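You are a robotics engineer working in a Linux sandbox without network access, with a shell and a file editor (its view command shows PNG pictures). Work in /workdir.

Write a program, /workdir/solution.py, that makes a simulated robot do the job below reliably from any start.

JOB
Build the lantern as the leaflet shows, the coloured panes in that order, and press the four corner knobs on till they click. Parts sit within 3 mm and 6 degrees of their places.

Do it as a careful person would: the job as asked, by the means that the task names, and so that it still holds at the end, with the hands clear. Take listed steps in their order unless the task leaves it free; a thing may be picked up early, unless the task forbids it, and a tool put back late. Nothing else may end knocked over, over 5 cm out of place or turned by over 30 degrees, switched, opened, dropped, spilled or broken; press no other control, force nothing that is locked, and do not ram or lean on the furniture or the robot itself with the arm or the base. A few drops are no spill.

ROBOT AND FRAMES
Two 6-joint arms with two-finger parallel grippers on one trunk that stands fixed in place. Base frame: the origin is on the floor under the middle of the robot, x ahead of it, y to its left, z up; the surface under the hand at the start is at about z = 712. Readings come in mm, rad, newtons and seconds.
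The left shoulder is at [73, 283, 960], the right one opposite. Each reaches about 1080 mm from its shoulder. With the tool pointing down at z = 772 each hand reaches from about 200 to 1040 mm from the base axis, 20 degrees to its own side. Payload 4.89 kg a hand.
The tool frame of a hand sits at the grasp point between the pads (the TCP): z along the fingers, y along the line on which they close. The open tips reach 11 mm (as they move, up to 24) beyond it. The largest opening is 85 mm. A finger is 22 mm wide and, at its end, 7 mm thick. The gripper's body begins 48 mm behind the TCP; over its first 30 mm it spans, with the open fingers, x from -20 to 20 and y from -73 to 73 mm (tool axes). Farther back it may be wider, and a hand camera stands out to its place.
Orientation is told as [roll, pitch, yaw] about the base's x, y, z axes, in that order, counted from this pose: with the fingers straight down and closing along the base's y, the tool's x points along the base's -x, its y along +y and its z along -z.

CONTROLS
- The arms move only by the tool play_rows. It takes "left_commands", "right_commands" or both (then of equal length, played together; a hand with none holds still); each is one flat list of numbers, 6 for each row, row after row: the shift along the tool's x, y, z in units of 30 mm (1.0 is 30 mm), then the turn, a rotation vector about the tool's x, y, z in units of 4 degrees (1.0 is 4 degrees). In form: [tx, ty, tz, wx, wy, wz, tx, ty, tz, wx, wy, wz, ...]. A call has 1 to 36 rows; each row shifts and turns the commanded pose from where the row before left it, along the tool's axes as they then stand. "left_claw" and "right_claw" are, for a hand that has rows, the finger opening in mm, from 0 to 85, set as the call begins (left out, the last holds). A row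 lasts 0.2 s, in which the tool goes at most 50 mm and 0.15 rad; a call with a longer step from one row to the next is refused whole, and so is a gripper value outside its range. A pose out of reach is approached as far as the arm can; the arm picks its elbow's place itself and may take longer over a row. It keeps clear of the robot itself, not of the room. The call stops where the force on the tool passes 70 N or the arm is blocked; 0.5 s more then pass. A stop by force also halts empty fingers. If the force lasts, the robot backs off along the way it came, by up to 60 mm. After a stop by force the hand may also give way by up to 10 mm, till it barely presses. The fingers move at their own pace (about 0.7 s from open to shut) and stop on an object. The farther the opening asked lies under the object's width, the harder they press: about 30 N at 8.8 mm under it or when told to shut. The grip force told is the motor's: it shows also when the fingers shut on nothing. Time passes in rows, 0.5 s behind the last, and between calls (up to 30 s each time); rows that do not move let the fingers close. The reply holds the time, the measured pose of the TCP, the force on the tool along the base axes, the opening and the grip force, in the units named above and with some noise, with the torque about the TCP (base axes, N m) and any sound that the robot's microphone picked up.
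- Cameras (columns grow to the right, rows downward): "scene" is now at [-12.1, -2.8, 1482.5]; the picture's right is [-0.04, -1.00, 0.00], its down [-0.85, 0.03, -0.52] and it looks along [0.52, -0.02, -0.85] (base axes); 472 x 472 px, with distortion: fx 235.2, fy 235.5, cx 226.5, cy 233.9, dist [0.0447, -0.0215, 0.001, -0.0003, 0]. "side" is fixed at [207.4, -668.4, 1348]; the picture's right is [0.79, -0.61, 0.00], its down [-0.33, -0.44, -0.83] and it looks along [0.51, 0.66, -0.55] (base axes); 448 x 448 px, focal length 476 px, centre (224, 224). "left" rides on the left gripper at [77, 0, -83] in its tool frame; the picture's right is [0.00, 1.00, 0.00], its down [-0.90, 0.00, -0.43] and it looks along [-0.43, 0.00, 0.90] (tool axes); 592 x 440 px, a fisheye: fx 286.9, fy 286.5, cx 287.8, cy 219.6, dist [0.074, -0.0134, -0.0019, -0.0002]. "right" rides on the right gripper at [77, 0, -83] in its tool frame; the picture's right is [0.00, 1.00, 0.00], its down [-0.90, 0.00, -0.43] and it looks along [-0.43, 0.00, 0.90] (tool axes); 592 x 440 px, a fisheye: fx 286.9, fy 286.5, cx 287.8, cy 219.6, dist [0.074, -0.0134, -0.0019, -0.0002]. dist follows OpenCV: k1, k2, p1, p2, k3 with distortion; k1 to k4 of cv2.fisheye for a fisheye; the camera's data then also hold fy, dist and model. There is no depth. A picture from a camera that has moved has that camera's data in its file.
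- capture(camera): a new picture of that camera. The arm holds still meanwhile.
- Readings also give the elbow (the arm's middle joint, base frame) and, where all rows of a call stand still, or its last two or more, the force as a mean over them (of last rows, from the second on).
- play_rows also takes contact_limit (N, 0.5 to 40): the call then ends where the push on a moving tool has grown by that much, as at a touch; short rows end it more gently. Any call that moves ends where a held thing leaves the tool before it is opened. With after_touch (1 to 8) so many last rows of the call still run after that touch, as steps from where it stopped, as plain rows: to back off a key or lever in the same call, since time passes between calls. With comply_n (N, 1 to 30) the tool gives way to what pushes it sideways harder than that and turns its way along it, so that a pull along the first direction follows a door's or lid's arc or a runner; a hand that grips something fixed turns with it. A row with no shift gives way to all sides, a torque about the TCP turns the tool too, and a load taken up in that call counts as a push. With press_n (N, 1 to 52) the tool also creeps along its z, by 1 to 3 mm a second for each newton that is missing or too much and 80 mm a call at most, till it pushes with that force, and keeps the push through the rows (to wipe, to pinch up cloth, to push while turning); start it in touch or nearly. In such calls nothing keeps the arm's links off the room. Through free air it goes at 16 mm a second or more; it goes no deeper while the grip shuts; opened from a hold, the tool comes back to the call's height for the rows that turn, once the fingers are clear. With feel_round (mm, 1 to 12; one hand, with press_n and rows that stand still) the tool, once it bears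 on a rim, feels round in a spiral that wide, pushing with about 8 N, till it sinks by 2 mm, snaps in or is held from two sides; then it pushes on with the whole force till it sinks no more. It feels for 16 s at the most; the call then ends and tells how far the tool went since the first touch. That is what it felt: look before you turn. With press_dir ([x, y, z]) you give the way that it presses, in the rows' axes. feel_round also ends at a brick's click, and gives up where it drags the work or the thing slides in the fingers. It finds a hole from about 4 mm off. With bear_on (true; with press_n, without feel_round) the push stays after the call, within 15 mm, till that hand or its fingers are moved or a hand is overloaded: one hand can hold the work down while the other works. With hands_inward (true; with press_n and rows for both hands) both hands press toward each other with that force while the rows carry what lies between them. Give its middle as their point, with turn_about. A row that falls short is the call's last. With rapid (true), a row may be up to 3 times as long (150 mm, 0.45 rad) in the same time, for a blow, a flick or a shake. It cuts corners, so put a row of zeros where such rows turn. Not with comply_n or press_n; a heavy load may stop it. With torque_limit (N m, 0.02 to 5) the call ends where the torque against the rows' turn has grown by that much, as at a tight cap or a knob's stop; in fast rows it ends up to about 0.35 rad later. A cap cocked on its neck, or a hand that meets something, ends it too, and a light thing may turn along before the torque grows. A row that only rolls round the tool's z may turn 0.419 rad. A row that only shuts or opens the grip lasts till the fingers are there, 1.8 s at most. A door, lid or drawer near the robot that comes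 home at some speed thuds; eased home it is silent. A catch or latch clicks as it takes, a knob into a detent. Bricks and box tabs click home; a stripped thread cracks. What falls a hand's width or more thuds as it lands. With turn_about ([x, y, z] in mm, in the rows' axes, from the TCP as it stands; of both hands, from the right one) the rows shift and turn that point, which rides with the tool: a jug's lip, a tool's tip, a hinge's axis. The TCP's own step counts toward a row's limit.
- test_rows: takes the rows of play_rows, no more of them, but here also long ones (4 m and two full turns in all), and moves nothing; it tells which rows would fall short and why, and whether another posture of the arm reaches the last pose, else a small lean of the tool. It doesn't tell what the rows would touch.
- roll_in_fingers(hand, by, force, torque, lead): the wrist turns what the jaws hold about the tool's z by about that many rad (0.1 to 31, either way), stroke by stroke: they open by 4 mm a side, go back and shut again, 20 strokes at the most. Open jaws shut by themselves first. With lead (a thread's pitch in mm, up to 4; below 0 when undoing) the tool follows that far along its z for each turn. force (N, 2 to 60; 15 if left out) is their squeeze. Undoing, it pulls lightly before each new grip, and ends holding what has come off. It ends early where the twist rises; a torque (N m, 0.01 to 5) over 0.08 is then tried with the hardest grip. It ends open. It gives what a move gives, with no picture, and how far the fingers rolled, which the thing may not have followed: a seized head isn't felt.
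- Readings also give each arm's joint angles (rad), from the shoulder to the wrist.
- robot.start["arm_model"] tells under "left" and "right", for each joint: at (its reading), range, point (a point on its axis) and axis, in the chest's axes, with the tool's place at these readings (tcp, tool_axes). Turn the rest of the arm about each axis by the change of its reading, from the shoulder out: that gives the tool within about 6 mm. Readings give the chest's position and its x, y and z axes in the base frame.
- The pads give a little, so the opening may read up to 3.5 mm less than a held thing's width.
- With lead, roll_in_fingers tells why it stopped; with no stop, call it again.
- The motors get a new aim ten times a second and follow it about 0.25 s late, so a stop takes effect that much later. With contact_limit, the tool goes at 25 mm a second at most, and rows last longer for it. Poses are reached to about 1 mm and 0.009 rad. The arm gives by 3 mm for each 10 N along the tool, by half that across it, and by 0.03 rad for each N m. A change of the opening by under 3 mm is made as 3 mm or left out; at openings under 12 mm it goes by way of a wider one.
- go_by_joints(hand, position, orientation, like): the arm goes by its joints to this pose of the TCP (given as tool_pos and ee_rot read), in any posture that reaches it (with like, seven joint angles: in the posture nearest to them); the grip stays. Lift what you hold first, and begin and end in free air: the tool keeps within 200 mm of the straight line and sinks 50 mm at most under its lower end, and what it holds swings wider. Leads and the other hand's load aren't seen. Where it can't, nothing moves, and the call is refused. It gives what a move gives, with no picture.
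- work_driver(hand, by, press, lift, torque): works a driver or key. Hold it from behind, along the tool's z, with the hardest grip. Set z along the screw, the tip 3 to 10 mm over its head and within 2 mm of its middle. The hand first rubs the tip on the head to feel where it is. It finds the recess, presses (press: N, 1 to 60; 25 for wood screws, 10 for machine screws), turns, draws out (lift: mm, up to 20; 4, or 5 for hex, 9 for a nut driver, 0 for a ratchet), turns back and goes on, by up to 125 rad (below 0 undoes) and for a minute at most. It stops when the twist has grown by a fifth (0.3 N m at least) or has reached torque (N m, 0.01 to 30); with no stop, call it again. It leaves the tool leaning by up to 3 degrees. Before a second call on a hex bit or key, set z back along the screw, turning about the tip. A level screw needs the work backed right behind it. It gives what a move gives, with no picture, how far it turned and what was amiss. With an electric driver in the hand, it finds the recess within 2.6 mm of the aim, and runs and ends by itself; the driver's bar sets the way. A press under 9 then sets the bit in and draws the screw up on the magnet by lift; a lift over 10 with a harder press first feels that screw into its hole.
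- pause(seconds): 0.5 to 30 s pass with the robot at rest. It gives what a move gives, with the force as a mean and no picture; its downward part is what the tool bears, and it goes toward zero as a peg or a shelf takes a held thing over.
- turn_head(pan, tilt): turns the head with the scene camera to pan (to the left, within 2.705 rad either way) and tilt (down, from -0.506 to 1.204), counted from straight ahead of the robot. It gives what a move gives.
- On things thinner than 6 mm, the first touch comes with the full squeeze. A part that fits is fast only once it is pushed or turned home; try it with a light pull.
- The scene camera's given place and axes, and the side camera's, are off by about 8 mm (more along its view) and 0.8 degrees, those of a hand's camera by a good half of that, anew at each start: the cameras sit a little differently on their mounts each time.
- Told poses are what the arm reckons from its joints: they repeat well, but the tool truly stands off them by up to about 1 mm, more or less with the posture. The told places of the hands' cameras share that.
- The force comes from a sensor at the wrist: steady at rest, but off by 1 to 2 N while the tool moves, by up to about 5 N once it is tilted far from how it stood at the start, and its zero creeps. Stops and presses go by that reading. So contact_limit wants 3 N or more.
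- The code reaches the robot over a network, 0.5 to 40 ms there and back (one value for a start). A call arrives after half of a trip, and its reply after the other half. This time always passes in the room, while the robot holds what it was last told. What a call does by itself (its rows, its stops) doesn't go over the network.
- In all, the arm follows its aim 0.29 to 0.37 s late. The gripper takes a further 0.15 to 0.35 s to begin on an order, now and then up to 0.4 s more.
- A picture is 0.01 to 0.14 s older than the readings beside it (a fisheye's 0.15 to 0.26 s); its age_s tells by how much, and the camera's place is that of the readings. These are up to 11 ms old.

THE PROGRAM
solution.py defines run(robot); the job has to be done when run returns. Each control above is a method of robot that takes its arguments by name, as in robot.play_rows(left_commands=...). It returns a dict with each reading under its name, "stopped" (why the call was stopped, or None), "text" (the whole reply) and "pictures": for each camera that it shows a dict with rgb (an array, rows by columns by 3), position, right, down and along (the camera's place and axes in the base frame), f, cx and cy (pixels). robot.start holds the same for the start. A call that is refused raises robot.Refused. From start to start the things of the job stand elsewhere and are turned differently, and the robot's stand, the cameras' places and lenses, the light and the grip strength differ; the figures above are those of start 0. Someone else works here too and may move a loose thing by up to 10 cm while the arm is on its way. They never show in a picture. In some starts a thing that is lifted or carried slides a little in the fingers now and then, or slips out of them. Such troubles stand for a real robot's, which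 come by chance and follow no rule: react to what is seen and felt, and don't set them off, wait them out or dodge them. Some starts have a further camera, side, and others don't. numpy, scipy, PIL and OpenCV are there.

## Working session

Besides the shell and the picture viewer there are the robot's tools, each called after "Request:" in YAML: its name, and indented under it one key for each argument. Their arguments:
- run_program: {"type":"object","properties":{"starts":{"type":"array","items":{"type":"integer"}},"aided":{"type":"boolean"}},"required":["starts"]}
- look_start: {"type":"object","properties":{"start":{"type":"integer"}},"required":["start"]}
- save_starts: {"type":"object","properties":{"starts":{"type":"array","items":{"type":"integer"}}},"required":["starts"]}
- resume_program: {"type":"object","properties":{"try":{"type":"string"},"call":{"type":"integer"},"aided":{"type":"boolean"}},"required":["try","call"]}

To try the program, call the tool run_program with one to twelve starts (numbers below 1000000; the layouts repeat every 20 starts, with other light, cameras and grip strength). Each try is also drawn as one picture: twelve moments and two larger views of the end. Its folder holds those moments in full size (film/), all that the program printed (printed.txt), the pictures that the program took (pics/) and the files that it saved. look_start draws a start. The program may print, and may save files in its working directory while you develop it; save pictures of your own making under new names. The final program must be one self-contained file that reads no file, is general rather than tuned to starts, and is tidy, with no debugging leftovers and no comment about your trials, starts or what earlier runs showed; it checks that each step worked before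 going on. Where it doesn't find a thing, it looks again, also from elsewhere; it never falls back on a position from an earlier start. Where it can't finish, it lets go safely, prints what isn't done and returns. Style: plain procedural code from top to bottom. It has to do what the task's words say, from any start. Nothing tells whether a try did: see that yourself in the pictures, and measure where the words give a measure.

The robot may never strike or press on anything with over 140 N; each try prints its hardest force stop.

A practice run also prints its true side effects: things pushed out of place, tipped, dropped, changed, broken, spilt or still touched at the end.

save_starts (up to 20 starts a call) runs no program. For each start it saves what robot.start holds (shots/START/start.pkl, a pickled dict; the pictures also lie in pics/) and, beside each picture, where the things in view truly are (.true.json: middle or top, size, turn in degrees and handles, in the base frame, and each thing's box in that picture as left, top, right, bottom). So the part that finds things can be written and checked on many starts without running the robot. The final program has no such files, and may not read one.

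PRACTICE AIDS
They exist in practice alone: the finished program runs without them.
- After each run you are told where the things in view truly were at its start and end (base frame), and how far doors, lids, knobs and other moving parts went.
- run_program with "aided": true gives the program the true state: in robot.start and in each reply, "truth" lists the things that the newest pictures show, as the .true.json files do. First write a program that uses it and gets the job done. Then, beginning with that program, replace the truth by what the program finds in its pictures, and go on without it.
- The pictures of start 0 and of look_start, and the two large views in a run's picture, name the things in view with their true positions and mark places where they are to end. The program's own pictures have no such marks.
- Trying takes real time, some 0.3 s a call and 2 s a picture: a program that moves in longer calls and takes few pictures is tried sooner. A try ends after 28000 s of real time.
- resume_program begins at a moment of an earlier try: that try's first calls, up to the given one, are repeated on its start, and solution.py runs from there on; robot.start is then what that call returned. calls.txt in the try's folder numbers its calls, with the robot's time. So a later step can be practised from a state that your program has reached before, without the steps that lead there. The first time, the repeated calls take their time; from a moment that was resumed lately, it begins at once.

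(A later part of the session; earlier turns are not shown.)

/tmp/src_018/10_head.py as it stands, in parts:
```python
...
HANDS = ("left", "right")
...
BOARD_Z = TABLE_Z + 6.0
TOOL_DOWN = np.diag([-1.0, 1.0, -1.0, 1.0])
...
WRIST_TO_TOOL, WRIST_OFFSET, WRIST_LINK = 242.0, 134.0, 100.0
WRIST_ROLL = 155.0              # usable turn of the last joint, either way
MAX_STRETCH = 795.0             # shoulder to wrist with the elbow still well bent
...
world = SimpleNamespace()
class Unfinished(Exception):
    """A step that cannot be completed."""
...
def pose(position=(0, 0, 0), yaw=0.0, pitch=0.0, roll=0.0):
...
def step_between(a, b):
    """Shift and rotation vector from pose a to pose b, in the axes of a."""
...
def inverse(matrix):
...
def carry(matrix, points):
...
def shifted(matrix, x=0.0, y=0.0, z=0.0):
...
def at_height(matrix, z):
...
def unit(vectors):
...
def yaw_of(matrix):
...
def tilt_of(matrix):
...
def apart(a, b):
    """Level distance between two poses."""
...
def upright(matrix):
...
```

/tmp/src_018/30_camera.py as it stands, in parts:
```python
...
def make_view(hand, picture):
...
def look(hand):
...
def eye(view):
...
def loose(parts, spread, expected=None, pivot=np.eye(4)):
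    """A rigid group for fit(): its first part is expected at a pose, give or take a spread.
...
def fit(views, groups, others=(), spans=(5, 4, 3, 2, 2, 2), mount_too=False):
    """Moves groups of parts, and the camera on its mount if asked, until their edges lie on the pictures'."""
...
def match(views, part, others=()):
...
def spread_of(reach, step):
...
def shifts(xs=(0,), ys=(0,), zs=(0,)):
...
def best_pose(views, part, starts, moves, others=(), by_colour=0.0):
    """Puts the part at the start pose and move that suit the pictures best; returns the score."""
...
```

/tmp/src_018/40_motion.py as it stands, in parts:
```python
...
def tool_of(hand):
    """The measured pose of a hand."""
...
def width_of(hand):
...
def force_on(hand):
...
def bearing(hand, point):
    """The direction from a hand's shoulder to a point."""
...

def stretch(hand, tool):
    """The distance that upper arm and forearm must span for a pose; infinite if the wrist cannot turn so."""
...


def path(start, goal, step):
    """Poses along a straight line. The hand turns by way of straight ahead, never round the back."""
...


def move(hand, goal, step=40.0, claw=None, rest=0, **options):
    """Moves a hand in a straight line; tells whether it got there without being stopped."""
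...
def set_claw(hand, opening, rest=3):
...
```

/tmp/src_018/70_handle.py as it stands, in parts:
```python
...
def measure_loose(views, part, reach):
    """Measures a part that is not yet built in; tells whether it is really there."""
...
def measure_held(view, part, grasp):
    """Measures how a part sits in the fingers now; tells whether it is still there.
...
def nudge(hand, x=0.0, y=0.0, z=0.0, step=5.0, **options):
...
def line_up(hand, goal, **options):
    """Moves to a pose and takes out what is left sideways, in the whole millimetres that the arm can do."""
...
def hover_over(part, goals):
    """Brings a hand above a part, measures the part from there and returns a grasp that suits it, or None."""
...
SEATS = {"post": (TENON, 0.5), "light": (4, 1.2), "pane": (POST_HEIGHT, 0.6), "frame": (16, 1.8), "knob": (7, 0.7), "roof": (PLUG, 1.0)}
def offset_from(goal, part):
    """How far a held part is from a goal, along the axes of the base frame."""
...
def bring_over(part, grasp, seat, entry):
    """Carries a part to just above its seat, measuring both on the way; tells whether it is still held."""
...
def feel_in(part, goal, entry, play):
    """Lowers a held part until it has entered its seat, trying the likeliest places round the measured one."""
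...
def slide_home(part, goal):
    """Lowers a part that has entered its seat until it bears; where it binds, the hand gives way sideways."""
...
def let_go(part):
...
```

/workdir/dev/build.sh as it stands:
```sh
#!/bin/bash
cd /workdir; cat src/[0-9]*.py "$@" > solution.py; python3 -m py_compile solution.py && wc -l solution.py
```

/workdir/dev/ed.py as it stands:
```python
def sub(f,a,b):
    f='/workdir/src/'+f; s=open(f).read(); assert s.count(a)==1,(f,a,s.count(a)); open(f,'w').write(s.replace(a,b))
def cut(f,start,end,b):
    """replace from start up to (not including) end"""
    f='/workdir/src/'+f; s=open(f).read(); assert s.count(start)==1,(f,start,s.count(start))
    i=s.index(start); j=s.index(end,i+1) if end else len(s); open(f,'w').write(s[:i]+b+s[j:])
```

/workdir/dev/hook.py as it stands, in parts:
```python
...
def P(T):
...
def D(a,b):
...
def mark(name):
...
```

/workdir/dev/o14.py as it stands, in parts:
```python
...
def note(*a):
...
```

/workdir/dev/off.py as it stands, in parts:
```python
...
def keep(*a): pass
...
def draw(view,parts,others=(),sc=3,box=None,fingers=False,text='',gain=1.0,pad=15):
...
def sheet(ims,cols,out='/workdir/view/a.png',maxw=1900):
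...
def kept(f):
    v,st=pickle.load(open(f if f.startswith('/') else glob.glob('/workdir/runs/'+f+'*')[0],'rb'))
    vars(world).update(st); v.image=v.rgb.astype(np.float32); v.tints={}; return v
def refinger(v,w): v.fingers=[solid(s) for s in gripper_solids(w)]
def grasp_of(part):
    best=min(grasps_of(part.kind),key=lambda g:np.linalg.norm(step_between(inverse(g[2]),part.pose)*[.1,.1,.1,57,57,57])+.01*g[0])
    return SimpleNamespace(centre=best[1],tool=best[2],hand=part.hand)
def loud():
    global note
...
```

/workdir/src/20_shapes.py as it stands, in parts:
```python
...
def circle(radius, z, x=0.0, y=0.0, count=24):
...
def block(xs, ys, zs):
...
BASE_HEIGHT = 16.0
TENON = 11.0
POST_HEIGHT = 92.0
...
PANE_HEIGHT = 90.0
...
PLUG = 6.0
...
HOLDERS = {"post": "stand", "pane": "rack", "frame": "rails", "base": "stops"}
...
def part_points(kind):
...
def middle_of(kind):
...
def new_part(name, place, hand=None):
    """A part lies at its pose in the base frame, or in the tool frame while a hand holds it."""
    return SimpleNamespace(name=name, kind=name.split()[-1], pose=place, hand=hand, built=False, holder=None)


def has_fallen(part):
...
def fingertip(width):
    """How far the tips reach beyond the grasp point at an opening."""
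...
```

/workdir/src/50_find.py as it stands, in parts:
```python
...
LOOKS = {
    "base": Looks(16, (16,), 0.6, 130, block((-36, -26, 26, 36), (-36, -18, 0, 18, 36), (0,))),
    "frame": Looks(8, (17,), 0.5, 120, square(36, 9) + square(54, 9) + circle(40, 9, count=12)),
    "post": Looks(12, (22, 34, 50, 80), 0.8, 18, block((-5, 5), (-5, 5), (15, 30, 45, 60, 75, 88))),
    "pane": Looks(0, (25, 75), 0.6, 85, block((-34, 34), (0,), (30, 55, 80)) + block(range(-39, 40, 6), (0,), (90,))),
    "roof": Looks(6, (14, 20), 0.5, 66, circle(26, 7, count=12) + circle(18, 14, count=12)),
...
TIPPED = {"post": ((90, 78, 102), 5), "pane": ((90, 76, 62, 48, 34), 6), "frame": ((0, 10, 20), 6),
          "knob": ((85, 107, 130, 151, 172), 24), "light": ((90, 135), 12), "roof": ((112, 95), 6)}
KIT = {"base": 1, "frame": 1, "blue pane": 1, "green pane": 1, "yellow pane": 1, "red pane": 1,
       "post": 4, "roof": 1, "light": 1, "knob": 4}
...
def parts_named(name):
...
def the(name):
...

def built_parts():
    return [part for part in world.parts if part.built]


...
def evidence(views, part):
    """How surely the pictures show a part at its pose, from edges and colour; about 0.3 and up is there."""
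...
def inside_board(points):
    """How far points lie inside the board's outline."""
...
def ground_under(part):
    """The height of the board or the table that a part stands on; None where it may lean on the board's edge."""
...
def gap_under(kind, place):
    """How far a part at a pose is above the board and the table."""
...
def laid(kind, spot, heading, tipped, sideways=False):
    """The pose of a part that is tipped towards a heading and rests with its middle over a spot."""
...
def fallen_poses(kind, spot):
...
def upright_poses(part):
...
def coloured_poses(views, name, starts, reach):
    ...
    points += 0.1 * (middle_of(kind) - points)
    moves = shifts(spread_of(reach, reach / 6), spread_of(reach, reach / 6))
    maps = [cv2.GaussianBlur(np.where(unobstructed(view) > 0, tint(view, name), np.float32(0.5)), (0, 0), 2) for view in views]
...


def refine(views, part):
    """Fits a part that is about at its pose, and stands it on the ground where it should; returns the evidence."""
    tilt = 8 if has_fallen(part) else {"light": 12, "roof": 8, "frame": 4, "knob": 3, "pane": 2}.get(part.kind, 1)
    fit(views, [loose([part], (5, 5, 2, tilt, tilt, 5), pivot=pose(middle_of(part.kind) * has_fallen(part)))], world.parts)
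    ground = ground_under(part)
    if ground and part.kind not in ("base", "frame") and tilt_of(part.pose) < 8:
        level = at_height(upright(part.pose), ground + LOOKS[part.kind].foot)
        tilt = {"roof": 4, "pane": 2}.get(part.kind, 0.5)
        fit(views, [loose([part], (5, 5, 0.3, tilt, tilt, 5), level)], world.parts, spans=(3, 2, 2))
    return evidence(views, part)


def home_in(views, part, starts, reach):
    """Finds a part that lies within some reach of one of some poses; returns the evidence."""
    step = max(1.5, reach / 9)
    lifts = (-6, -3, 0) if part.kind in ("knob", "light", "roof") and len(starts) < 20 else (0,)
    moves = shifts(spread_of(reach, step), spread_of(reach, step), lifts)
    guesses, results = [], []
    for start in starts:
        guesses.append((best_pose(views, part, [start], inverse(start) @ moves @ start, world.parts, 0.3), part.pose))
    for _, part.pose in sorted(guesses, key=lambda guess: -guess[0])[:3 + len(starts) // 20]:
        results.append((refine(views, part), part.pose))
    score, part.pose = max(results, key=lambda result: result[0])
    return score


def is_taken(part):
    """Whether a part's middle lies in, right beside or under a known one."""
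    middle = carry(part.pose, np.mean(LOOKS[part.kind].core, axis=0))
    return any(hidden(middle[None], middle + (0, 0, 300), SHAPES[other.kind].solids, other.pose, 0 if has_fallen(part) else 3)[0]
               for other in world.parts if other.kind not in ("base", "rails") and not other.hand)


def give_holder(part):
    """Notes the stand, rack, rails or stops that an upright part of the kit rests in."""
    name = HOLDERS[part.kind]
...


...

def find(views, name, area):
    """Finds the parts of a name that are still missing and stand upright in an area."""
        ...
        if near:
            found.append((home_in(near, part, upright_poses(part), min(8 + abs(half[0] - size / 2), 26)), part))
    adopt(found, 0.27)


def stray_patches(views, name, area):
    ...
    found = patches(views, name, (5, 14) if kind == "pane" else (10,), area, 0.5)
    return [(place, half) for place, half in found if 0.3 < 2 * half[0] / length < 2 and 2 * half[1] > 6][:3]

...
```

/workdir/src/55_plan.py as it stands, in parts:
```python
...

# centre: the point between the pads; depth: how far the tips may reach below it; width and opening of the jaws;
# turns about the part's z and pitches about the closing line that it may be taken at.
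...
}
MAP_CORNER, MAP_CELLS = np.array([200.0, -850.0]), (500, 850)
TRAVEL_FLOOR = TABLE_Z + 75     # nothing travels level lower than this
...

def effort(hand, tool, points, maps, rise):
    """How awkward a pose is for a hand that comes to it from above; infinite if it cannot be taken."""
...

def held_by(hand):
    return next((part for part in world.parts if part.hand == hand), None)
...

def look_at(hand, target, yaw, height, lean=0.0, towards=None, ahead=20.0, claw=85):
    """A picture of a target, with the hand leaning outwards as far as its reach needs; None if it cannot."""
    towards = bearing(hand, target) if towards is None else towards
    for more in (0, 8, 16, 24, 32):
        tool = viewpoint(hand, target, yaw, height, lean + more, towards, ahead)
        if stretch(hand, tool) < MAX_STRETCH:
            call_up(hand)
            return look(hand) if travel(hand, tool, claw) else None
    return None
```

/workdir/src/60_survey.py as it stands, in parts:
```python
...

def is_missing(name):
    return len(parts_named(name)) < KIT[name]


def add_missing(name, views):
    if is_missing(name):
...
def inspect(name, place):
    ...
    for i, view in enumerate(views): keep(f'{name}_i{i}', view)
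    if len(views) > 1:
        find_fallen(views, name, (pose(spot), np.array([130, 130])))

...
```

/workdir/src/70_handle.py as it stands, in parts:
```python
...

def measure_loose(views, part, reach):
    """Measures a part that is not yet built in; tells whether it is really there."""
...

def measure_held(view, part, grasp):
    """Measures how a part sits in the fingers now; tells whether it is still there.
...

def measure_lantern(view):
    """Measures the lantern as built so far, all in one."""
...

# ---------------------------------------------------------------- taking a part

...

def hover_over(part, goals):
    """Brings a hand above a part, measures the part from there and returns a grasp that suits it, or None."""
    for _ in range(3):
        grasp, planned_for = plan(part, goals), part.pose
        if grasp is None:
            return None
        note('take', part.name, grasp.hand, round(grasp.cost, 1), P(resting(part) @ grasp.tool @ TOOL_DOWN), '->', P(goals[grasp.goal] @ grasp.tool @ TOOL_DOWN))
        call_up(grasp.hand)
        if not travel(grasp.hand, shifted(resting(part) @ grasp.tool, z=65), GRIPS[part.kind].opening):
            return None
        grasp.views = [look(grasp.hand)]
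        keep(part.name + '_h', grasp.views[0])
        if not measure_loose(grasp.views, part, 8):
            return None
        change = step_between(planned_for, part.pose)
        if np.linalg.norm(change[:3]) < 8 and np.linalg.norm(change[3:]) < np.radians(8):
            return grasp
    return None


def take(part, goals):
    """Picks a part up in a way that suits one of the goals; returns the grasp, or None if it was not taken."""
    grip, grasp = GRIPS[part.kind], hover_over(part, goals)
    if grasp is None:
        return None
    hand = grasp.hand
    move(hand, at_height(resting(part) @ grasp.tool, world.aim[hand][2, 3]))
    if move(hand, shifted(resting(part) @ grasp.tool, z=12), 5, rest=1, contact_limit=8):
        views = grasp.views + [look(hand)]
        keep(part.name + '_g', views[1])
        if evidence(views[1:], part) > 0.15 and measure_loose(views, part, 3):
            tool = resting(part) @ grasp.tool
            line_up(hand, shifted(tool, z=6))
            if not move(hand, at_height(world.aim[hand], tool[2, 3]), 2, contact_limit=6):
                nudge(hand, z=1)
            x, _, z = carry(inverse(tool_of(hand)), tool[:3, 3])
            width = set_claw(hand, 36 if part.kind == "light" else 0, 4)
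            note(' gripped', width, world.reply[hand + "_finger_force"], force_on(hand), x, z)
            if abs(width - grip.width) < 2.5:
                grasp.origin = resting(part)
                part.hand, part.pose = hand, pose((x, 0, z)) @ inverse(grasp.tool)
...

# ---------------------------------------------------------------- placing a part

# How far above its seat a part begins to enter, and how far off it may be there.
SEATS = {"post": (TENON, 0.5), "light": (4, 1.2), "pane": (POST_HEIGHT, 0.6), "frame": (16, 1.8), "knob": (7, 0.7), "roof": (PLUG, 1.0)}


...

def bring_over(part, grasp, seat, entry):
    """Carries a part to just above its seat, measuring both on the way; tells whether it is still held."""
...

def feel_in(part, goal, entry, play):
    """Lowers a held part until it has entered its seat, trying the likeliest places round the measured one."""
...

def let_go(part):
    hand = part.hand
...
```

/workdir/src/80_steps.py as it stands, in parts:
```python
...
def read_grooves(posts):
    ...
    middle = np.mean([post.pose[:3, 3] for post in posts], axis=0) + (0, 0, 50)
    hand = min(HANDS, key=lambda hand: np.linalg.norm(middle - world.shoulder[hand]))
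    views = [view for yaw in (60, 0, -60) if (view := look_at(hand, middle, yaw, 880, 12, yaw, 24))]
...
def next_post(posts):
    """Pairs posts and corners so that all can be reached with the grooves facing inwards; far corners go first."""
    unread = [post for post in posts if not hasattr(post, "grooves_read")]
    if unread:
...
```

```bash
cd /workdir; python3 - <<'E'
exec(open('/workdir/dev/ed.py').read())
cut('40_motion.py','def stretch(','def path(','''def wrist_joints(hand, tool):
    """Where the three joints of the wrist lie for a pose, from the hand to the forearm; None if they cannot turn so."""
    wrist = tool[:3, 3] - WRIST_TO_TOOL * tool[:3, 2]
    x, y, _ = wrist - world.shoulder[hand]
    side = 1 if hand == "left" else -1
    heading = np.arctan2(y, x) + side * np.arcsin(min(1, WRIST_OFFSET / np.hypot(x, y)))
    across = np.array([-np.sin(heading), np.cos(heading), 0])
    link = unit(np.cross(tool[:3, 2], across))
    if -tool[:3, 0] @ link < np.cos(np.radians(WRIST_ROLL)) or abs(across @ tool[:3, 2]) > 0.8:
        return None
    return np.cumsum([wrist, -WRIST_LINK * link, side * WRIST_OFFSET * across], axis=0)


def stretch(hand, tool):
    """The distance that upper arm and forearm must span for a pose."""
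    joints = wrist_joints(hand, tool)
    return np.inf if joints is None else float(np.linalg.norm(joints[-1] - world.shoulder[hand]))


''')
cut('55_plan.py','# centre: the point between','MAP_CORNER, MAP','''# centres: points to put between the pads; depths: how far the tips may reach below them; aside: how far from the pads'
# middle they may lie; the part's width, and the jaws' opening round it and on it; turns about the part's z and
# pitches about the closing line that it may be taken at.
Grip = namedtuple("Grip", "centres depths aside width opening shut turns pitches")
HALVES, QUARTERS, ALL_ROUND, SLANTS = (0, 180), range(0, 360, 90), range(0, 360, 15), range(-50, 51, 5)
GRIPS = {
    "post": Grip([(0, 0, 76)], (20,), 0, 18.0, 38, 0, QUARTERS, (0, 10, -10, 20, -20)),
    "pane": Grip([(0, 0, 72)], (18,), 0, 3.0, 24, 0, HALVES, (0, 10, -10)),
    "frame": Grip([(0, 44, 4.5)], (10, 3.5), 0, 32.0, 54, 0, QUARTERS, (0,)),
    "light": Grip([(0, 0, 12)], (6,), 6, 38.0, 54, 36, ALL_ROUND, (0, 12, -12, 24, -24)),
    "knob": Grip([(0, 0, 10.5)], (8.5, 6), 6, 19.0, 32, 0, ALL_ROUND, (0, 12, -12, 24, -24, 34, -34)),
    "roof": Grip([(0, 0, 43)], (18.5,), 0, 20.0, 44, 0, ALL_ROUND, (0,)),
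}
FALLEN_GRIPS = {
    "post": Grip(block((0,), (0,), (76, 60, 44)), (8, 6.5), 6, 18.0, 32, 0, HALVES, SLANTS),
    "pane": Grip(block((0,), (0,), (68, 22, 56, 34)), (8, 0), 8, 85.0, 85, 76, (90, 270), SLANTS),
    "light": Grip([(0, 0, 10)], (12,), 3, 38.0, 54, 36, HALVES, SLANTS),
    "knob": Grip([(0, 0, 10.5)], (8, 6.5), 6, 19.0, 32, 0, HALVES, SLANTS),
    "roof": Grip([(0, 0, 42)], (8, 6.5), 6, 20.0, 40, 0, HALVES, SLANTS),
}
WRIST_BULK = np.array(circle(55, -30, count=10) + circle(25, -58, count=5))
''')
cut('55_plan.py','def effort(','def held_by','''def clearance(hand, tool, points, heights):
    """How far a hand and its wrist are above all that is under them."""
    wrist = (wrist_joints(hand, tool)[:, None] + WRIST_BULK).reshape(-1, 3)
    return min(headroom(heights, carry(tool, points)), headroom(heights, wrist) - 10)


def effort(hand, tool, points, maps, rise):
    """How awkward a pose is for a hand that comes to it from above; infinite if it cannot be taken."""
    tilt = tilt_of(tool @ TOOL_DOWN)
    if tilt > 66 or abs(yaw_of(tool)) > 150:
        return np.inf
    reach = stretch(hand, tool)
    if reach > MAX_STRETCH or stretch(hand, shifted(tool, z=rise)) > MAX_STRETCH + 8:
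        return np.inf
    if clearance(hand, tool, points, maps[0]) < 0.3:
        return np.inf
    return (0.15 * max(0, reach - 750) + 0.2 * tilt + 0.01 * max(0, tilt - 35) ** 2
            + 4 * (clearance(hand, tool, points, maps[1]) < 0.3) + 0.015 * abs(yaw_of(tool) - bearing(hand, tool[:3, 3])))


def grip_of(part):
    return (FALLEN_GRIPS if has_fallen(part) else GRIPS)[part.kind]


def grasps_of(part):
    """Each way to take a part: its drawback, and the pad centre and the tool as poses in the part's frame."""
    grip = grip_of(part)
    for turn, (rank, point), pitch, depth in itertools.product(grip.turns, enumerate(grip.centres), grip.pitches, grip.depths):
        up = (part.pose @ pose(yaw=turn))[2]
        tipped = np.degrees(np.arctan2(up[0], up[2])) if has_fallen(part) else 0
        centre = pose(yaw=turn) @ pose(point, pitch=tipped + pitch) @ TOOL_DOWN
        aside = np.clip(pitch / 5, -grip.aside, grip.aside)
        beyond = min(depth, (depth - (11 - abs(aside)) * np.sin(np.radians(abs(pitch)))) / np.cos(np.radians(pitch)))
        yield grip.depths[0] - depth + rank, centre, centre @ pose((aside, 0, beyond - fingertip(grip.width)))


def resting(part):
    """A part's pose between the fingers, which right it where it only leans a little."""
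    return upright(part.pose) if tilt_of(part.pose) < 4.5 else part.pose


def plan(part, goals):
    """The easiest hand, grasp and goal for bringing a part to one of some goals, or None."""
    maps, grip = height_maps(part), grip_of(part)
    points = hand_points(grip.width, grip.opening)
    rise = 50 if has_fallen(part) or part.kind in ("knob", "roof") else 135
    options = [(drawback + effort(hand, resting(part) @ tool, points, maps, 130), hand, centre, tool)
               for drawback, centre, tool in grasps_of(part) for hand in HANDS]
    best = SimpleNamespace(cost=np.inf)
    for cost, hand, centre, tool in sorted(options, key=lambda option: option[0]):
        for index, goal in enumerate(goals if cost < best.cost else ()):
            total = cost + effort(hand, goal @ tool, points, maps, rise)
            if total < best.cost:
                best = SimpleNamespace(cost=total, hand=hand, grip=grip, centre=centre, tool=tool, goal=index)
    return best if best.cost < np.inf else None


''')
cut('55_plan.py','def look_at(',None,'''def look_at(hand, target, yaw, height, lean=0.0, towards=None, ahead=20.0, claw=85):
    """A picture of a target, from as much higher and with as much more lean as room and reach need; None if it cannot."""
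    towards = bearing(hand, target) if towards is None else towards
    heights = height_maps()[1]
    for lift, more in itertools.product((0, 30, 60), (0, 8, 16, 24, 32)):
        tool = viewpoint(hand, target, yaw, height + lift, lean + more, towards, ahead)
        if stretch(hand, tool) < MAX_STRETCH and abs(yaw) < 150 and clearance(hand, tool, hand_points(claw), heights) > 10:
            call_up(hand)
            return look(hand) if travel(hand, tool, claw) else None
    return None


''')

cut('70_handle.py','def measure_loose','def measure_held','''def measure_loose(views, part, reach, any_way_up=False):
    """Measures a part that is not yet built in; tells whether it is really there."""
    starts = [part.pose] if has_fallen(part) else upright_poses(part)
    if any_way_up:
        middle = carry(part.pose, middle_of(part.kind))
        starts += fallen_poses(part.kind, middle) + [laid(part.kind, middle, 0, 0)]
    score = home_in(views, part, starts, reach)
    note(' loose', part.name, round(score, 2), P(part.pose), tilt_of(part.pose))
    return score > 0.33


''')
cut('70_handle.py','def measure_lantern','# ---------------------------------------------------------------- taking','''def measure_fixture(view, fixture):
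    """Measures an empty holder, or the base and all that is built on it in one."""
    before = fixture.pose
    if fixture.built:
        parts, level = built_parts(), at_height(upright(before), BOARD_Z + BASE_HEIGHT - 0.5)
    else:
        parts, level = [fixture], None
        best_pose([view], fixture, [before], shifts(spread_of(4, 1), spread_of(4, 1)), world.parts)
    fit([view], [loose(parts, (1.0, 1.0, 0.7, 0.15, 0.15, 0.4), level)], world.parts, spans=(4, 3, 2, 2))
    note(' lantern', D(before, parts[0].pose), P(parts[0].pose), [round(match([view], part, world.parts), 2) for part in parts])


''')
cut('70_handle.py','def hover_over','# ---------------------------------------------------------------- placing','''def hover_over(part, goals):
    """Brings a hand above a part, measures the part from there and returns a grasp that suits it, or None."""
    for _ in range(3):
        grasp, planned_for = plan(part, goals), part.pose
        if grasp is None:
            return None
        note('take', part.name, grasp.hand, round(grasp.cost, 1), P(resting(part) @ grasp.tool @ TOOL_DOWN), '->', P(goals[grasp.goal] @ grasp.tool @ TOOL_DOWN))
        call_up(grasp.hand)
        if not travel(grasp.hand, shifted(resting(part) @ grasp.tool, z=65), grasp.grip.opening):
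            return None
        grasp.views = [look(grasp.hand)]
        keep(part.name + '_h', grasp.views[0])
        if not measure_loose(grasp.views, part, 8, part.kind == "knob") or grip_of(part) is not grasp.grip:
            return None
        change = step_between(planned_for, part.pose)
        if np.linalg.norm(change[:3]) < 8 and np.linalg.norm(change[3:]) < np.radians(8):
            return grasp
    return None


def straddle(hand, tool):
    """Gets the wide open fingers round a pane that is hardly narrower than they are apart.

    One finger goes down beside it first and pushes it along, while the other comes down over the far edge.
    """
    finger = pose(carry(tool, (0, 42.6, fingertip(85))), yaw_of(tool))

    def stance(aside, lean, up):
        return finger @ pose((0, aside, up), roll=-lean) @ inverse(finger) @ tool

    move(hand, stance(3, 6, 6), 3)
    move(hand, stance(3, 6, -4), 0.8, contact_limit=4)
    floor = carry(tool_of(hand), (0, 42.6, fingertip(85)))[2] - finger[2, 3]
    note('  straddle', floor, force_on(hand))
    for aside, lean in ((-2, 6), (-3, 3), (-4, 1), (-5, 0)):
        move(hand, stance(aside, lean, floor + 0.7), 1, contact_limit=20)
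        note('  straddle', D(tool, tool_of(hand)), force_on(hand))
    nudge(hand, z=-2, step=0.5, contact_limit=10)
    note('  straddle', D(tool, tool_of(hand)), force_on(hand))


def take(part, goals):
    """Picks a part up in a way that suits one of the goals; returns the grasp, or None if it was not taken."""
    grasp = hover_over(part, goals)
    if grasp is None:
        return None
    hand, grip = grasp.hand, grasp.grip
    move(hand, at_height(resting(part) @ grasp.tool, world.aim[hand][2, 3]))
    if move(hand, shifted(resting(part) @ grasp.tool, z=14 if grip.width == 85 else 12), 5, rest=1, contact_limit=8):
        views = grasp.views + [look(hand)]
        keep(part.name + '_g', views[1])
        if evidence(views[1:], part) > 0.15 and measure_loose(views, part, 3):
            tool = resting(part) @ grasp.tool
            if grip.width == grip.opening:
                straddle(hand, tool)
            else:
                line_up(hand, shifted(tool, z=6))
                if not move(hand, at_height(world.aim[hand], tool[2, 3]), 2, contact_limit=6):
                    nudge(hand, z=1)
            x, _, z = carry(inverse(tool_of(hand)), tool[:3, 3])
            width = set_claw(hand, grip.shut, 4)
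            note(' gripped', width, world.reply[hand + "_finger_force"], force_on(hand), x, z)
            if abs(width - grip.width + 0.5) < 2.5:
                grasp.origin, grasp.holder = resting(part), part.holder
                if part.holder and part.kind != "frame":
                    part.holder.pose = at_height(grasp.origin, part.holder.pose[2, 3])
                part.hand, part.holder, part.pose = hand, None, pose((x, 0, z)) @ inverse(grasp.tool)
                nudge(hand, z=26, step=4)
                return grasp
            set_claw(hand, grip.opening)
    nudge(hand, z=65, step=20)
    return None


''')
sub('70_handle.py','''SEATS = {"post": (TENON, 0.5), "light": (4, 1.2), "pane": (POST_HEIGHT, 0.6), "frame": (16, 1.8), "knob": (7, 0.7), "roof": (PLUG, 1.0)}''',
'''SEATS = {"post": (TENON, 0.5), "light": (4, 1.2), "pane": (POST_HEIGHT, 0.6), "frame": (16, 1.8), "knob": (7, 0.7),
         "roof": (PLUG, 1.0), "stand": (TENON, 0.7), "rack": (20, 0.7)}''')
cut('70_handle.py','def bring_over','def feel_in','''def bring_over(part, grasp, fixture, seat, entry):
    """Carries a part to just above its seat, measuring both on the way; tells whether it is still held."""
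    hand = grasp.hand
    travel(hand, shifted(fixture.pose @ seat @ grasp.tool, z=entry + 34))
    for height in (entry + 14, entry + 4):
        view = look(hand)
        there = measure_held(view, part, grasp)
        keep(part.name + '_a', view)
        if not there:
            return False
        measure_fixture(view, fixture)
        move(hand, shifted(fixture.pose @ seat @ inverse(part.pose), z=height), 5, rest=1, contact_limit=6)
    return True


''')
cut('70_handle.py','def let_go',None,'''def let_go(part, grasp):
    part.pose, part.hand = tool_of(grasp.hand) @ part.pose, None
    set_claw(grasp.hand, grasp.grip.opening)
    nudge(grasp.hand, z=50, step=15, rest=1)


def insert(part, grasp, fixture, seat):
    """Brings a held part into its seat on the base or in a holder and lets go; tells whether it got there.

    The hand keeps a part that will not go in.
    """
    entry, play = SEATS[part.kind if fixture.built else fixture.kind]
    for _ in range(3):
        if not bring_over(part, grasp, fixture, seat, entry):
            note('LOST', part.name, width_of(grasp.hand))
            let_go(part, grasp)
            return False
        goal = fixture.pose @ seat
        if feel_in(part, goal, entry, play) and (slide_home(part, goal) or not fixture.built):
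            let_go(part, grasp)
            return True
        nudge(grasp.hand, z=entry + 10 - offset_from(goal, part)[2], step=4)
    return False


def set_down(part, grasp, goal):
    """Lowers a held part onto a place until it touches, and lets go."""
    if travel(grasp.hand, shifted(goal @ grasp.tool, z=18)):
        nudge(grasp.hand, z=-32, step=1.2, contact_limit=4)
    note('  down', offset_from(goal, part), force_on(grasp.hand))
    let_go(part, grasp)


def turns_of(place, turns):
    return [place @ pose(yaw=turn) for turn in turns]


def clear_spots(part):
    """Some spots on the board with room for a part, the roomiest and handiest first."""
    heights, size = height_maps(part)[1], np.ptp(part_points(part.kind), axis=0).max()
    rings = [np.array(circle(radius, 1, count=40)) for radius in np.arange(1, size / 2 + 70, 7)]
    spots = carry(world.board, block(np.arange(size / 2 - 125, 60, 25), range(-300, 301, 25), (0,)))
    rooms = [7 * sum(itertools.takewhile(bool, (headroom(heights, spot + ring) > 0 for ring in rings))) for spot in spots]
    ranked = sorted(zip(rooms, spots), key=lambda item: 0.15 * np.hypot(item[1][0] - 520, item[1][1]) - item[0])
    chosen = []
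    for room, spot in ranked:
        if room > size / 2 + 15 and all(np.linalg.norm(spot - other) > 60 for other in chosen):
            chosen.append(spot)
    return chosen[:5]


def hold_on_the_way(part, grasp, holders, seats):
    pass


def free_holders(kind):
    return [holder for holder in parts_named(HOLDERS[kind]) if all(part.holder is not holder for part in world.parts)]


def put_in_holder(part, grasp, holder, seat):
    """Stands a held post or pane in a holder; one that will not go in is laid down on the board."""
    if insert(part, grasp, holder, seat):
        part.pose, part.holder = holder.pose, holder
        return True
    if part.hand:
        lying = [laid(part.kind, spot, heading, 90) for spot in clear_spots(part) for heading in range(0, 360, 45)]
        maps, points = height_maps(), hand_points(grasp.grip.opening)
        set_down(part, grasp, min(lying, key=lambda place: effort(grasp.hand, shifted(place @ grasp.tool, z=8), points, maps, 50)))
    return False


def upright_places(part, spots, tipped):
    """Where a fallen part can be stood up: pairs of a free holder, or else None, and a pose."""
    if part.kind not in HOLDERS:
        return [(None, shifted(laid(part.kind, spot, heading, tipped), z=8)) for spot in spots for heading in range(0, 360, 30)]
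    seats = turns_of(np.eye(4), QUARTERS if part.kind == "post" else HALVES)
    if part.kind == "pane":
        seats += turns_of(pose((0, 0, PANE_HEIGHT), roll=180), HALVES)
    return [(holder, holder.pose @ seat) for holder in free_holders(part.kind) for seat in seats]


def right_up(part):
    """Stands a fallen part up, or else lays it where and how that can be done next; tells whether it stands in a holder."""
    spots = clear_spots(part)
    for tipped in (0, 15):
        places = upright_places(part, spots, tipped)
        goals = [goal for _, goal in places]
        if plan(part, goals):
            grasp = take(part, goals)
            holder, goal = places[grasp.goal] if grasp else (None, None)
            if holder:
                return put_in_holder(part, grasp, holder, inverse(holder.pose) @ goal)
            if grasp:
                set_down(part, grasp, goal)
            return False
    for spot, heading in itertools.product(spots, (90, 270, 135, 225, 180)):
        place = laid(part.kind, spot, heading, TIPPED[part.kind][0][0])
        known, part.pose = part.pose, place
        onward = plan(part, [goal for _, goal in upright_places(part, [spot], 0)])
        part.pose = known
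        if onward and plan(part, [shifted(place, z=5)]):
            note('relay', part.name, P(place))
            if grasp := take(part, [shifted(place, z=5)]):
                set_down(part, grasp, place)
            return False
    note('NOWAY', part.name, P(part.pose))
    return False


def move_nearer(part, goals):
    """Carries an upright part that no hand can bring to its goals in one go to a clear spot from which one can."""
    for spot in clear_spots(part):
        place = laid(part.kind, spot, 0, 0)
        stations = turns_of(place, GRIPS[part.kind].turns)
        if plan(new_part(part.name, place), goals) and plan(part, stations):
            note('relay', part.name, P(place))
            if grasp := take(part, stations):
                set_down(part, grasp, stations[grasp.goal])
            return


def sits_right(hand, part, seat):
    """Whether a part that was let go is seen on its seat, from the hand's place or from two more."""
    base, dropped_at = the("base"), part.pose
    middle = carry(base.pose @ seat, np.mean(LOOKS[part.kind].core, axis=0))
    for swing in (None, 60, -60):
        view = look(hand) if swing is None else look_at(hand, middle, bearing(hand, middle) + swing, 930, ahead=24)
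        if view:
            if swing is not None:
                measure_fixture(view, base)
            part.pose, part.built = base.pose @ seat, True
            fit([view], [loose([part], (1, 1, 1, 1, 1, 2))], world.parts)
            score, miss = evidence([view], part), step_between(base.pose @ seat, part.pose)
            note(' check', part.name, round(score, 2), D(base.pose @ seat, part.pose))
            keep(part.name + '_c', view)
            part.pose, part.built = base.pose @ seat, score > 0.4 and np.linalg.norm(miss[:3]) < 2.5
            if part.built:
                return True
    part.pose = dropped_at
    return False


def build_in(part, seats):
    """Takes an upright part to one of some seats; tells whether it sits there."""
    goals = [the("base").pose @ seat for seat in seats]
    if part.kind not in ("post", "pane") and not plan(part, goals):
        move_nearer(part, goals)
    grasp = take(part, goals)
    if grasp is None:
        return False
    if insert(part, grasp, the("base"), seats[grasp.goal]):
        return sits_right(grasp.hand, part, seats[grasp.goal])
    if part.hand and part.kind in ("post", "pane"):
        put_in_holder(part, grasp, grasp.holder, np.eye(4))
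    elif part.hand:
        set_down(part, grasp, grasp.origin)
    return False


def look_again(part):
    """Forgets a part that is no longer where it was known to be, and looks for it round that place."""
    world.parts = [other for other in world.parts if other is not part]
    inspect(part.name, part.pose @ pose(middle_of(part.kind)))


def install(name, choose):
    """Builds in one part of a name; `choose` names a part and its seats, as poses in the frame of the base."""
    for _ in range(10):
        search(name)
        spare = [part for part in parts_named(name) if not part.built]
        if not spare:
            raise Unfinished(f"no {name} is to be seen")
        part = next((part for part in spare if has_fallen(part)), None)
        if part:
            if not right_up(part):
                look_again(part)
            part.grooves_read = False
            continue
        part, seats = choose(spare)
        if build_in(part, seats):
            return part
        note('AGAIN', name)
        look_again(part)
    raise Unfinished(f"a {name} would not go into its place")


''')
cut('70_handle.py','def hold_on_the_way','def free_holders','')
sub('80_steps.py','if not hasattr(post, "grooves_read")]','if not post.grooves_read]')
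sub('20_shapes.py','built=False, holder=None)','built=False, holder=None, grooves_read=False)')
sub('80_steps.py','hand = min(HANDS, key=lambda hand: np.linalg.norm(middle - world.shoulder[hand]))','hand = nearest_hand(middle)')
# inspect must also find parts that stand in their holders
sub('60_survey.py','''    if len(views) > 1:
        find_fallen(views, name, (pose(spot), np.array([130, 130])))''','''    area = (pose(spot, yaw_of(world.board)), np.array([130, 130]))
    if len(views) > 1:
        find_fallen(views, name, area)''')
E
sed -n '/^def find_fallen/,$p' src/50_find.py
```

```text
def find_fallen(views, name, area):
    """Finds a missing part in any attitude, from close pictures of a small area."""
    kind, found = name.split()[-1], []
    for place, half in stray_patches(views, name, area):
        part = new_part(name, pose(place[:3, 3]))
        starts = fallen_poses(kind, place[:3, 3])
        if kind in ("knob", "light", "roof"):
            starts += [laid(kind, place[:3, 3], heading, 0) for heading in range(0, 90, 6 if kind == "roof" else 90)]
        reach = 12 + abs(half[0] - np.ptp(part_points(kind), axis=0).max() / 2)
        found.append((home_in(views, part, coloured_poses(views, name, starts, reach), 4.5), part))
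        note('  stray', name, P(place)[:2], half, found[-1][0], P(part.pose), tilt_of(part.pose))
    adopt(found, 0.38)
```

```bash
cd /workdir; python3 - <<'E'
exec(open('/workdir/dev/ed.py').read())
cut('50_find.py','def give_holder','def find(views','''def free_holders(kind):
    return [holder for holder in parts_named(HOLDERS[kind]) if all(part.holder is not holder for part in world.parts)]


def holder_of(part):
    """The stand, rack, rails or stops that an upright part rests in; None if all of them are known to be elsewhere."""
    holders = parts_named(HOLDERS[part.kind])
    holder = next((holder for holder in holders if apart(holder.pose, part.pose) < 20), None)
    if holder is None and len(holders) < sum(count for name, count in KIT.items() if name.endswith(part.kind)):
        yaw = yaw_of(the("base").pose if part.kind == "frame" else part.pose)
        holder = new_part(HOLDERS[part.kind], at_height(pose(part.pose[:3, 3], yaw), BOARD_Z + LOOKS[part.kind].foot))
        world.parts.append(holder)
    return holder


def adopt(found, least):
    """Adds the best supported of some parts to the known ones, as long as the kit has more of them."""
    for score, part in sorted(found, key=lambda item: -item[0]):
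        if score > least and not is_taken(part) and is_missing(part.name):
            if part.kind in HOLDERS and not has_fallen(part):
                part.holder = holder_of(part)
                if part.holder is None and part.kind != "frame":
                    continue
            note('found', part.name, round(score, 2), P(part.pose))
            world.parts.append(part)


''')
cut('60_survey.py','def is_missing','def add_missing','')
sub('50_find.py','def built_parts','''def is_missing(name):
    return len(parts_named(name)) < KIT[name]


def built_parts''')
cut('70_handle.py','def free_holders','def put_in_holder','')
sub('50_find.py','''def find_fallen(views, name, area):''','''def find_close(views, name, area):''')
sub('60_survey.py','find_fallen(','find_close(')
sub('50_find.py','''    kind, found = name.split()[-1], []
    for place, half in stray_patches''','''    kind, found = name.split()[-1], []
    for holder in free_holders(kind) if kind in HOLDERS else ():
        if apart(holder.pose, area[0]) < 100:
            part = new_part(name, holder.pose)
            found.append((home_in(views, part, upright_poses(part), 4.5), part))
    for place, half in stray_patches''')
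sub('50_find.py','''    return [(place, half) for place, half in found if 0.3 < 2 * half[0] / length < 2 and 2 * half[1] > 6][:3]''',
'''    found = [(place, half) for place, half in found if 0.3 < 2 * half[0] / length < 2 and 2 * half[1] > 6]
    return sorted(found, key=lambda patch: inside_board(patch[0][:3, 3]) < 0)[:3]''')
# old states: convert
sub('../dev/off.py','''vars(world).update(st); v.image''','''vars(world).update(st)
    if 'holders' in st:
        for p in list(world.parts):
            p.holder=None
            if p.kind in HOLDERS and not p.hand and (p.kind=='base' or not p.built): p.holder=holder_of(p)
    v.image''')
E
cat > dev/o15.py <<'E'
exec(open('/workdir/dev/off.py').read()); loud()
ims=[]
v=kept('018_start13/k156'); p=parts_named('post')[-1]; world.parts=[q for q in world.parts if q is not p and q is not p.holder]
t=time.time(); find_close([v],'post',(pose(p.pose[:3,3]),np.array([130,130]))); print(time.time()-t)
p=world.parts[-1]; ims.append(draw(v,[p],world.parts,sc=3))
v0=kept('018_start0/k421'); v=kept('018_start0/k424'); p=parts_named('knob')[-1]; q=p.pose
t=time.time(); measure_loose([v0],p,8,True); print(time.time()-t); ims.append(draw(v0,[p],sc=6)); measure_loose([v0,v],p,3); ims.append(draw(v,[p],sc=6))
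t=time.time(); sp=clear_spots(p); print(np.array(sp),time.time()-t)
sheet(ims,3)
for f in sorted(glob.glob('/workdir/runs/01[5-8]_*/k*knob_h.pkl')):
    v=kept(f); p=min([q for q in parts_named('knob') if not q.built],key=lambda q:apart(q.pose,v.tool)); print(f[14:34],end=' '); measure_loose([v],p,8,True)
E
python3 dev/o15.py
```

```text
  stray post [715.76 132.86] [57.65 12.82] 0.84 [ 729.39   87.65  727.31 -158.55   89.35  -48.58] 90.61
found post 0.84 [ 729.39   87.65  727.31 -158.55   89.35  -48.58]
1.8460214138031006
 loose knob 0.82 [ 582.16  138.92  731.97 -172.89   28.56 -179.75] 150.64
0.8872537612915039
 loose knob 0.66 [ 582.    138.76  732.63 -173.18   29.77 -179.21] 149.53
[[ 550.18   49.19  717.77]
 [ 550.2   -50.81  717.78]
 [ 600.17   99.2   717.76]
 [ 550.16  149.19  717.75]
 [ 550.22 -150.81  717.8 ]] 0.08042192459106445
016_start10/k303_kno Traceback (most recent call last):
  File "/workdir/dev/o15.py", line 11, in <module>
    v=kept(f); p=min([q for q in parts_named('knob') if not q.built],key=lambda q:apart(q.pose,v.tool)); print(f[14:34],end=' '); measure_loose([v],p,8,True)
                                                                                                                                  ~~~~~~~~~~~~~^^^^^^^^^^^^^^
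  File "/workdir/src/70_handle.py", line 8, in measure_loose
    starts += fallen_poses(part.kind, middle) + [laid(part.kind, middle, 0, 0)]
              ~~~~~~~~~~~~^^^^^^^^^^^^^^^^^^^
  File "/workdir/src/50_find.py", line 177, in fallen_poses
    return [laid(kind, spot, heading, angle, sideways) for sideways in {False, kind == "pane"}
            ~~~~^^^^^^^^^^^^^^^^^^^^^^^^^^^^^^^^^^^^^^
  File "/workdir/src/50_find.py", line 172, in laid
    return shifted(place, z=-gap_under(kind, place))
                             ~~~~~~~~~^^^^^^^^^^^^^
  File "/workdir/src/50_find.py", line 165, in gap_under
    return float(np.min(points[:, 2] - np.where(inside_board(points) > 0, BOARD_Z, TABLE_Z)))
                                                ~~~~~~~~~~~~^^^^^^^^
  File "/workdir/src/50_find.py", line 152, in inside_board
    return np.min(BOARD - np.abs(carry(inverse(world.board), points)[..., :2]), axis=-1)
                                       ~~~~~~~^^^^^^^^^^^^^
  File "/workdir/src/10_head.py", line 59, in inverse
    return np.linalg.inv(matrix)
           ~~~~~~~~~~~~~^^^^^^^^
    a, wrap = _makearray(a)
              ~~~~~~~~~~^^^
    new = asarray(a)
ValueError: setting an array element with a sequence. The requested array has an inhomogeneous shape after 1 dimensions. The detected shape was (2,) + inhomogeneous part.
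```

View /workdir/view/a.png

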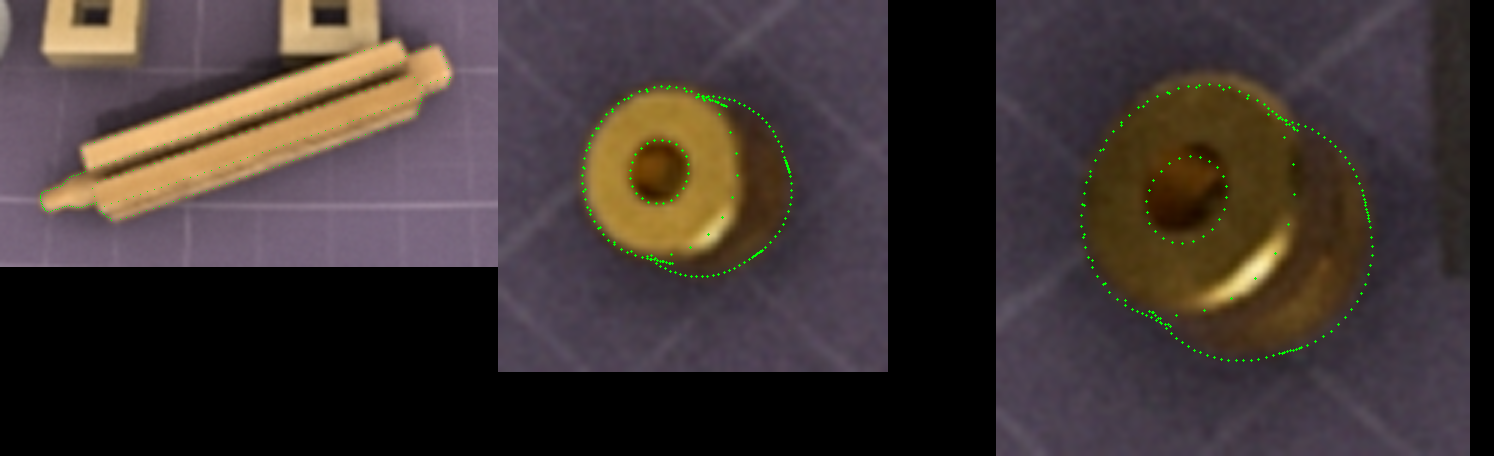

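```bash
cd /workdir; python3 - <<'E'
exec(open('/workdir/dev/ed.py').read())
cut('50_find.py','def refine(','def is_taken','''def refine(views, part):
    """Fits a part that is about at its pose, and rests it on the ground where it should; returns the evidence."""
    if has_fallen(part):
        for spans, slack in (((5, 4, 3, 2), 2), ((3, 2, 2), 0.4)):
            points = carry(part.pose, part_points(part.kind))
            pivot = inverse(part.pose) @ pose(points[points[:, 2].argmin()] if slack < 1 else points.mean(axis=0))
            gap = gap_under(part.kind, part.pose)
            grounded = slack < 1 and gap < 3
            fit(views, [loose([part], (5, 5, slack if grounded else 2, 8, 8, 8), shifted(part.pose, z=-gap * grounded), pivot)],
                world.parts, spans)
        return evidence(views, part)
    tilt = {"light": 12, "roof": 8, "frame": 4, "knob": 3, "pane": 2}.get(part.kind, 1)
    fit(views, [loose([part], (5, 5, 2, tilt, tilt, 5))], world.parts)
    ground = ground_under(part)
    if ground and part.kind not in ("base", "frame") and tilt_of(part.pose) < 8:
        level = at_height(upright(part.pose), ground + LOOKS[part.kind].foot)
        tilt = {"roof": 4, "pane": 2}.get(part.kind, 0.5)
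        fit(views, [loose([part], (5, 5, 0.3, tilt, tilt, 5), level)], world.parts, spans=(3, 2, 2))
    return evidence(views, part)


def home_in(views, part, starts, reach, lifts=(0,)):
    """Finds a part that lies within some reach of one of some poses; returns the evidence."""
    step = max(1.5, reach / 9)
    moves = shifts(spread_of(reach, step), spread_of(reach, step), lifts)
    guesses, results = [], []
    for start in starts:
        guesses.append((best_pose(views, part, [start], inverse(start) @ moves @ start, world.parts, 0.3), part.pose))
    for _, part.pose in sorted(guesses, key=lambda guess: -guess[0])[:3 + len(starts) // 20]:
        results.append((refine(views, part), part.pose))
    score, part.pose = max(results, key=lambda result: result[0])
    return score


''')
sub('50_find.py','moves = shifts(spread_of(reach, reach / 6), spread_of(reach, reach / 6))','moves = shifts(spread_of(reach, reach / 6), spread_of(reach, reach / 6), (0, 8, 16))')
sub('50_find.py','coloured_poses(views, name, starts, reach), 4.5), part))','coloured_poses(views, name, starts, reach), 4.5, (-4, 0, 4)), part))')
sub('50_find.py','''            found.append((home_in(near, part, upright_poses(part), min(8 + abs(half[0] - size / 2), 26)), part))''',
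'''            reach, lifts = min(8 + abs(half[0] - size / 2), 26), (0,) if kind in HOLDERS else (-6, -3, 0)
            found.append((home_in(near, part, upright_poses(part), reach, lifts), part))''')
sub('50_find.py','''        found.append((home_in(views, part, upright_poses(part), 4.5), part))''','''        found.append((home_in(views, part, upright_poses(part), 4.5), part))''')
E
sed -i "s/01\[5-8\]_/018_/" dev/o15.py; python3 dev/o15.py
```

```text
  stray post [715.76 132.86] [57.65 12.82] 0.85 [ 729.46   87.55  727.3  -121.2    89.68  -11.08] 90.16
found post 0.85 [ 729.46   87.55  727.3  -121.2    89.68  -11.08]
2.236834764480591
 loose knob 0.83 [ 580.81  137.65  735.96 -173.74   29.02 -179.68] 150.37
0.8759534358978271
 loose knob 0.69 [ 580.97  137.67  736.17 -176.57   28.98  175.21] 150.83
[[ 550.18   49.19  717.77]
 [ 550.2   -50.81  717.78]
 [ 600.17   99.2   717.76]
 [ 550.16  149.19  717.75]
 [ 550.22 -150.81  717.8 ]] 0.08161163330078125
018_start0/k319_knob  loose knob 0.49 [817.88 213.46 711.94  -0.02  -0.     1.39] 0.02
018_start0/k349_knob  loose knob 0.78 [707.36 164.87 717.92  -0.1   -0.14  -1.29] 0.17
018_start0/k395_knob  loose knob 0.6 [570.28 165.97 717.94   0.02  -0.12   0.54] 0.12
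018_start0/k421_knob  loose knob 0.83 [ 580.83  137.66  735.91 -173.44   29.26 -179.28] 150.08
018_start0/k535_knob  loose knob 0.86 [ 576.75  134.29  735.98  176.36   29.95 -131.94] 149.85
018_start0/k650_knob  loose knob 0.78 [ 578.42  128.14  736.51  170.29   25.46 -129.88] 152.87
018_start0/k764_knob  loose knob 0.79 [ 585.85  126.44  736.19 -179.41   28.57  -56.73] 151.43
018_start10/k337_kno  loose knob 0.73 [619.96  66.83 717.93   0.01  -0.1   -0.09] 0.1
018_start10/k371_kno  loose knob 0.72 [512.83 -39.09 717.9   -0.14  -0.14  -0.54] 0.2
018_start10/k413_kno  loose knob 0.66 [482.65  37.54 717.94  -0.    -0.09   0.5 ] 0.09
018_start10/k445_kno  loose knob 0.64 [461.02  99.85 711.9    0.02  -0.12   0.75] 0.13
```

```bash
cd /workdir; cat > dev/droptest.py <<'E'
# dev only: lets parts fall on purpose to practise picking them up again
TRUTH=[[]]
_look=look
def look(hand):
    o=world.robot.capture(camera=hand); TRUTH[0]=o.get('truth',TRUTH[0])
    return make_view(hand,o['pictures'][hand])
def tell(name,near):
    key=name.replace(' pane',' resin').replace('light','tea light').replace('post','lantern post')
    T=TRUTH[0]; T=T.get('things',T) if isinstance(T,dict) else T
    c=[t for t in T if key in t['name']]
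    if c:
        t=min(c,key=lambda t:np.linalg.norm(np.array(t['centre'])-near)); note('TRUE',name,t['centre'],t['yaw'],t['tilt'])
def drop_test(name,rng):
    part=[p for p in parts_named(name) if not p.built]; part=part[rng.integers(len(part))]
    if not has_fallen(part):
        grasp=take(part,[shifted(upright(part.pose),z=100)])
        if not grasp: note('SKIP',name); return
        up=rng.uniform(0,100); nudge(grasp.hand,z=up,step=25)
        if up>50 and part.kind not in('post','pane') or up>85:
            d=unit(the('base').pose[:3,3]-world.aim[grasp.hand][:3,3])*rng.uniform(0,60)
            nudge(grasp.hand,d[0],d[1],step=25)
        tool=world.aim[grasp.hand]
        move(grasp.hand,pose(rng.uniform(-25,25,3)*(1,1,0))@tool@pose(pitch=rng.uniform(-25,25)*(1+2*(part.kind not in('post','pane','frame')))*(up>30)),10)
        part.pose,part.hand=tool_of(grasp.hand)@part.pose,None
        set_claw(grasp.hand,70); note('DROPPED',name,up,P(part.pose)); nudge(grasp.hand,z=40,step=20)
        look_again(part)
    for _ in range(5):
        search(name)
        part=next((p for p in parts_named(name) if has_fallen(p)),None)
        if is_missing(name): note('RESULT missing',name); KIT[name]-=1; return
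        if part is None: note('RESULT up',name); return
        mid=carry(part.pose,middle_of(part.kind)); note('EST',mid,tilt_of(part.pose)); tell(name,mid)
        if not right_up(part): look_again(part)
    note('RESULT gave up',name)
    part=next((p for p in parts_named(name) if has_fallen(p)),None)
    if part: part.name='lost '+part.kind; KIT[name]-=1
def _run(robot):
    begin(robot); survey(); mark('survey')
    rng=np.random.default_rng(int(abs(robot.start['left_tool_pos'][0]*1000)))
    for i,name in enumerate(SEQ):
        drop_test(name,rng); mark(f'd{i}')
E
echo 'SEQ=["post","blue pane","knob"]' > /tmp/seq.py; dev/build.sh dev/hook.py dev/droptest.py /tmp/seq.py
```

```text
1809 solution.py
```

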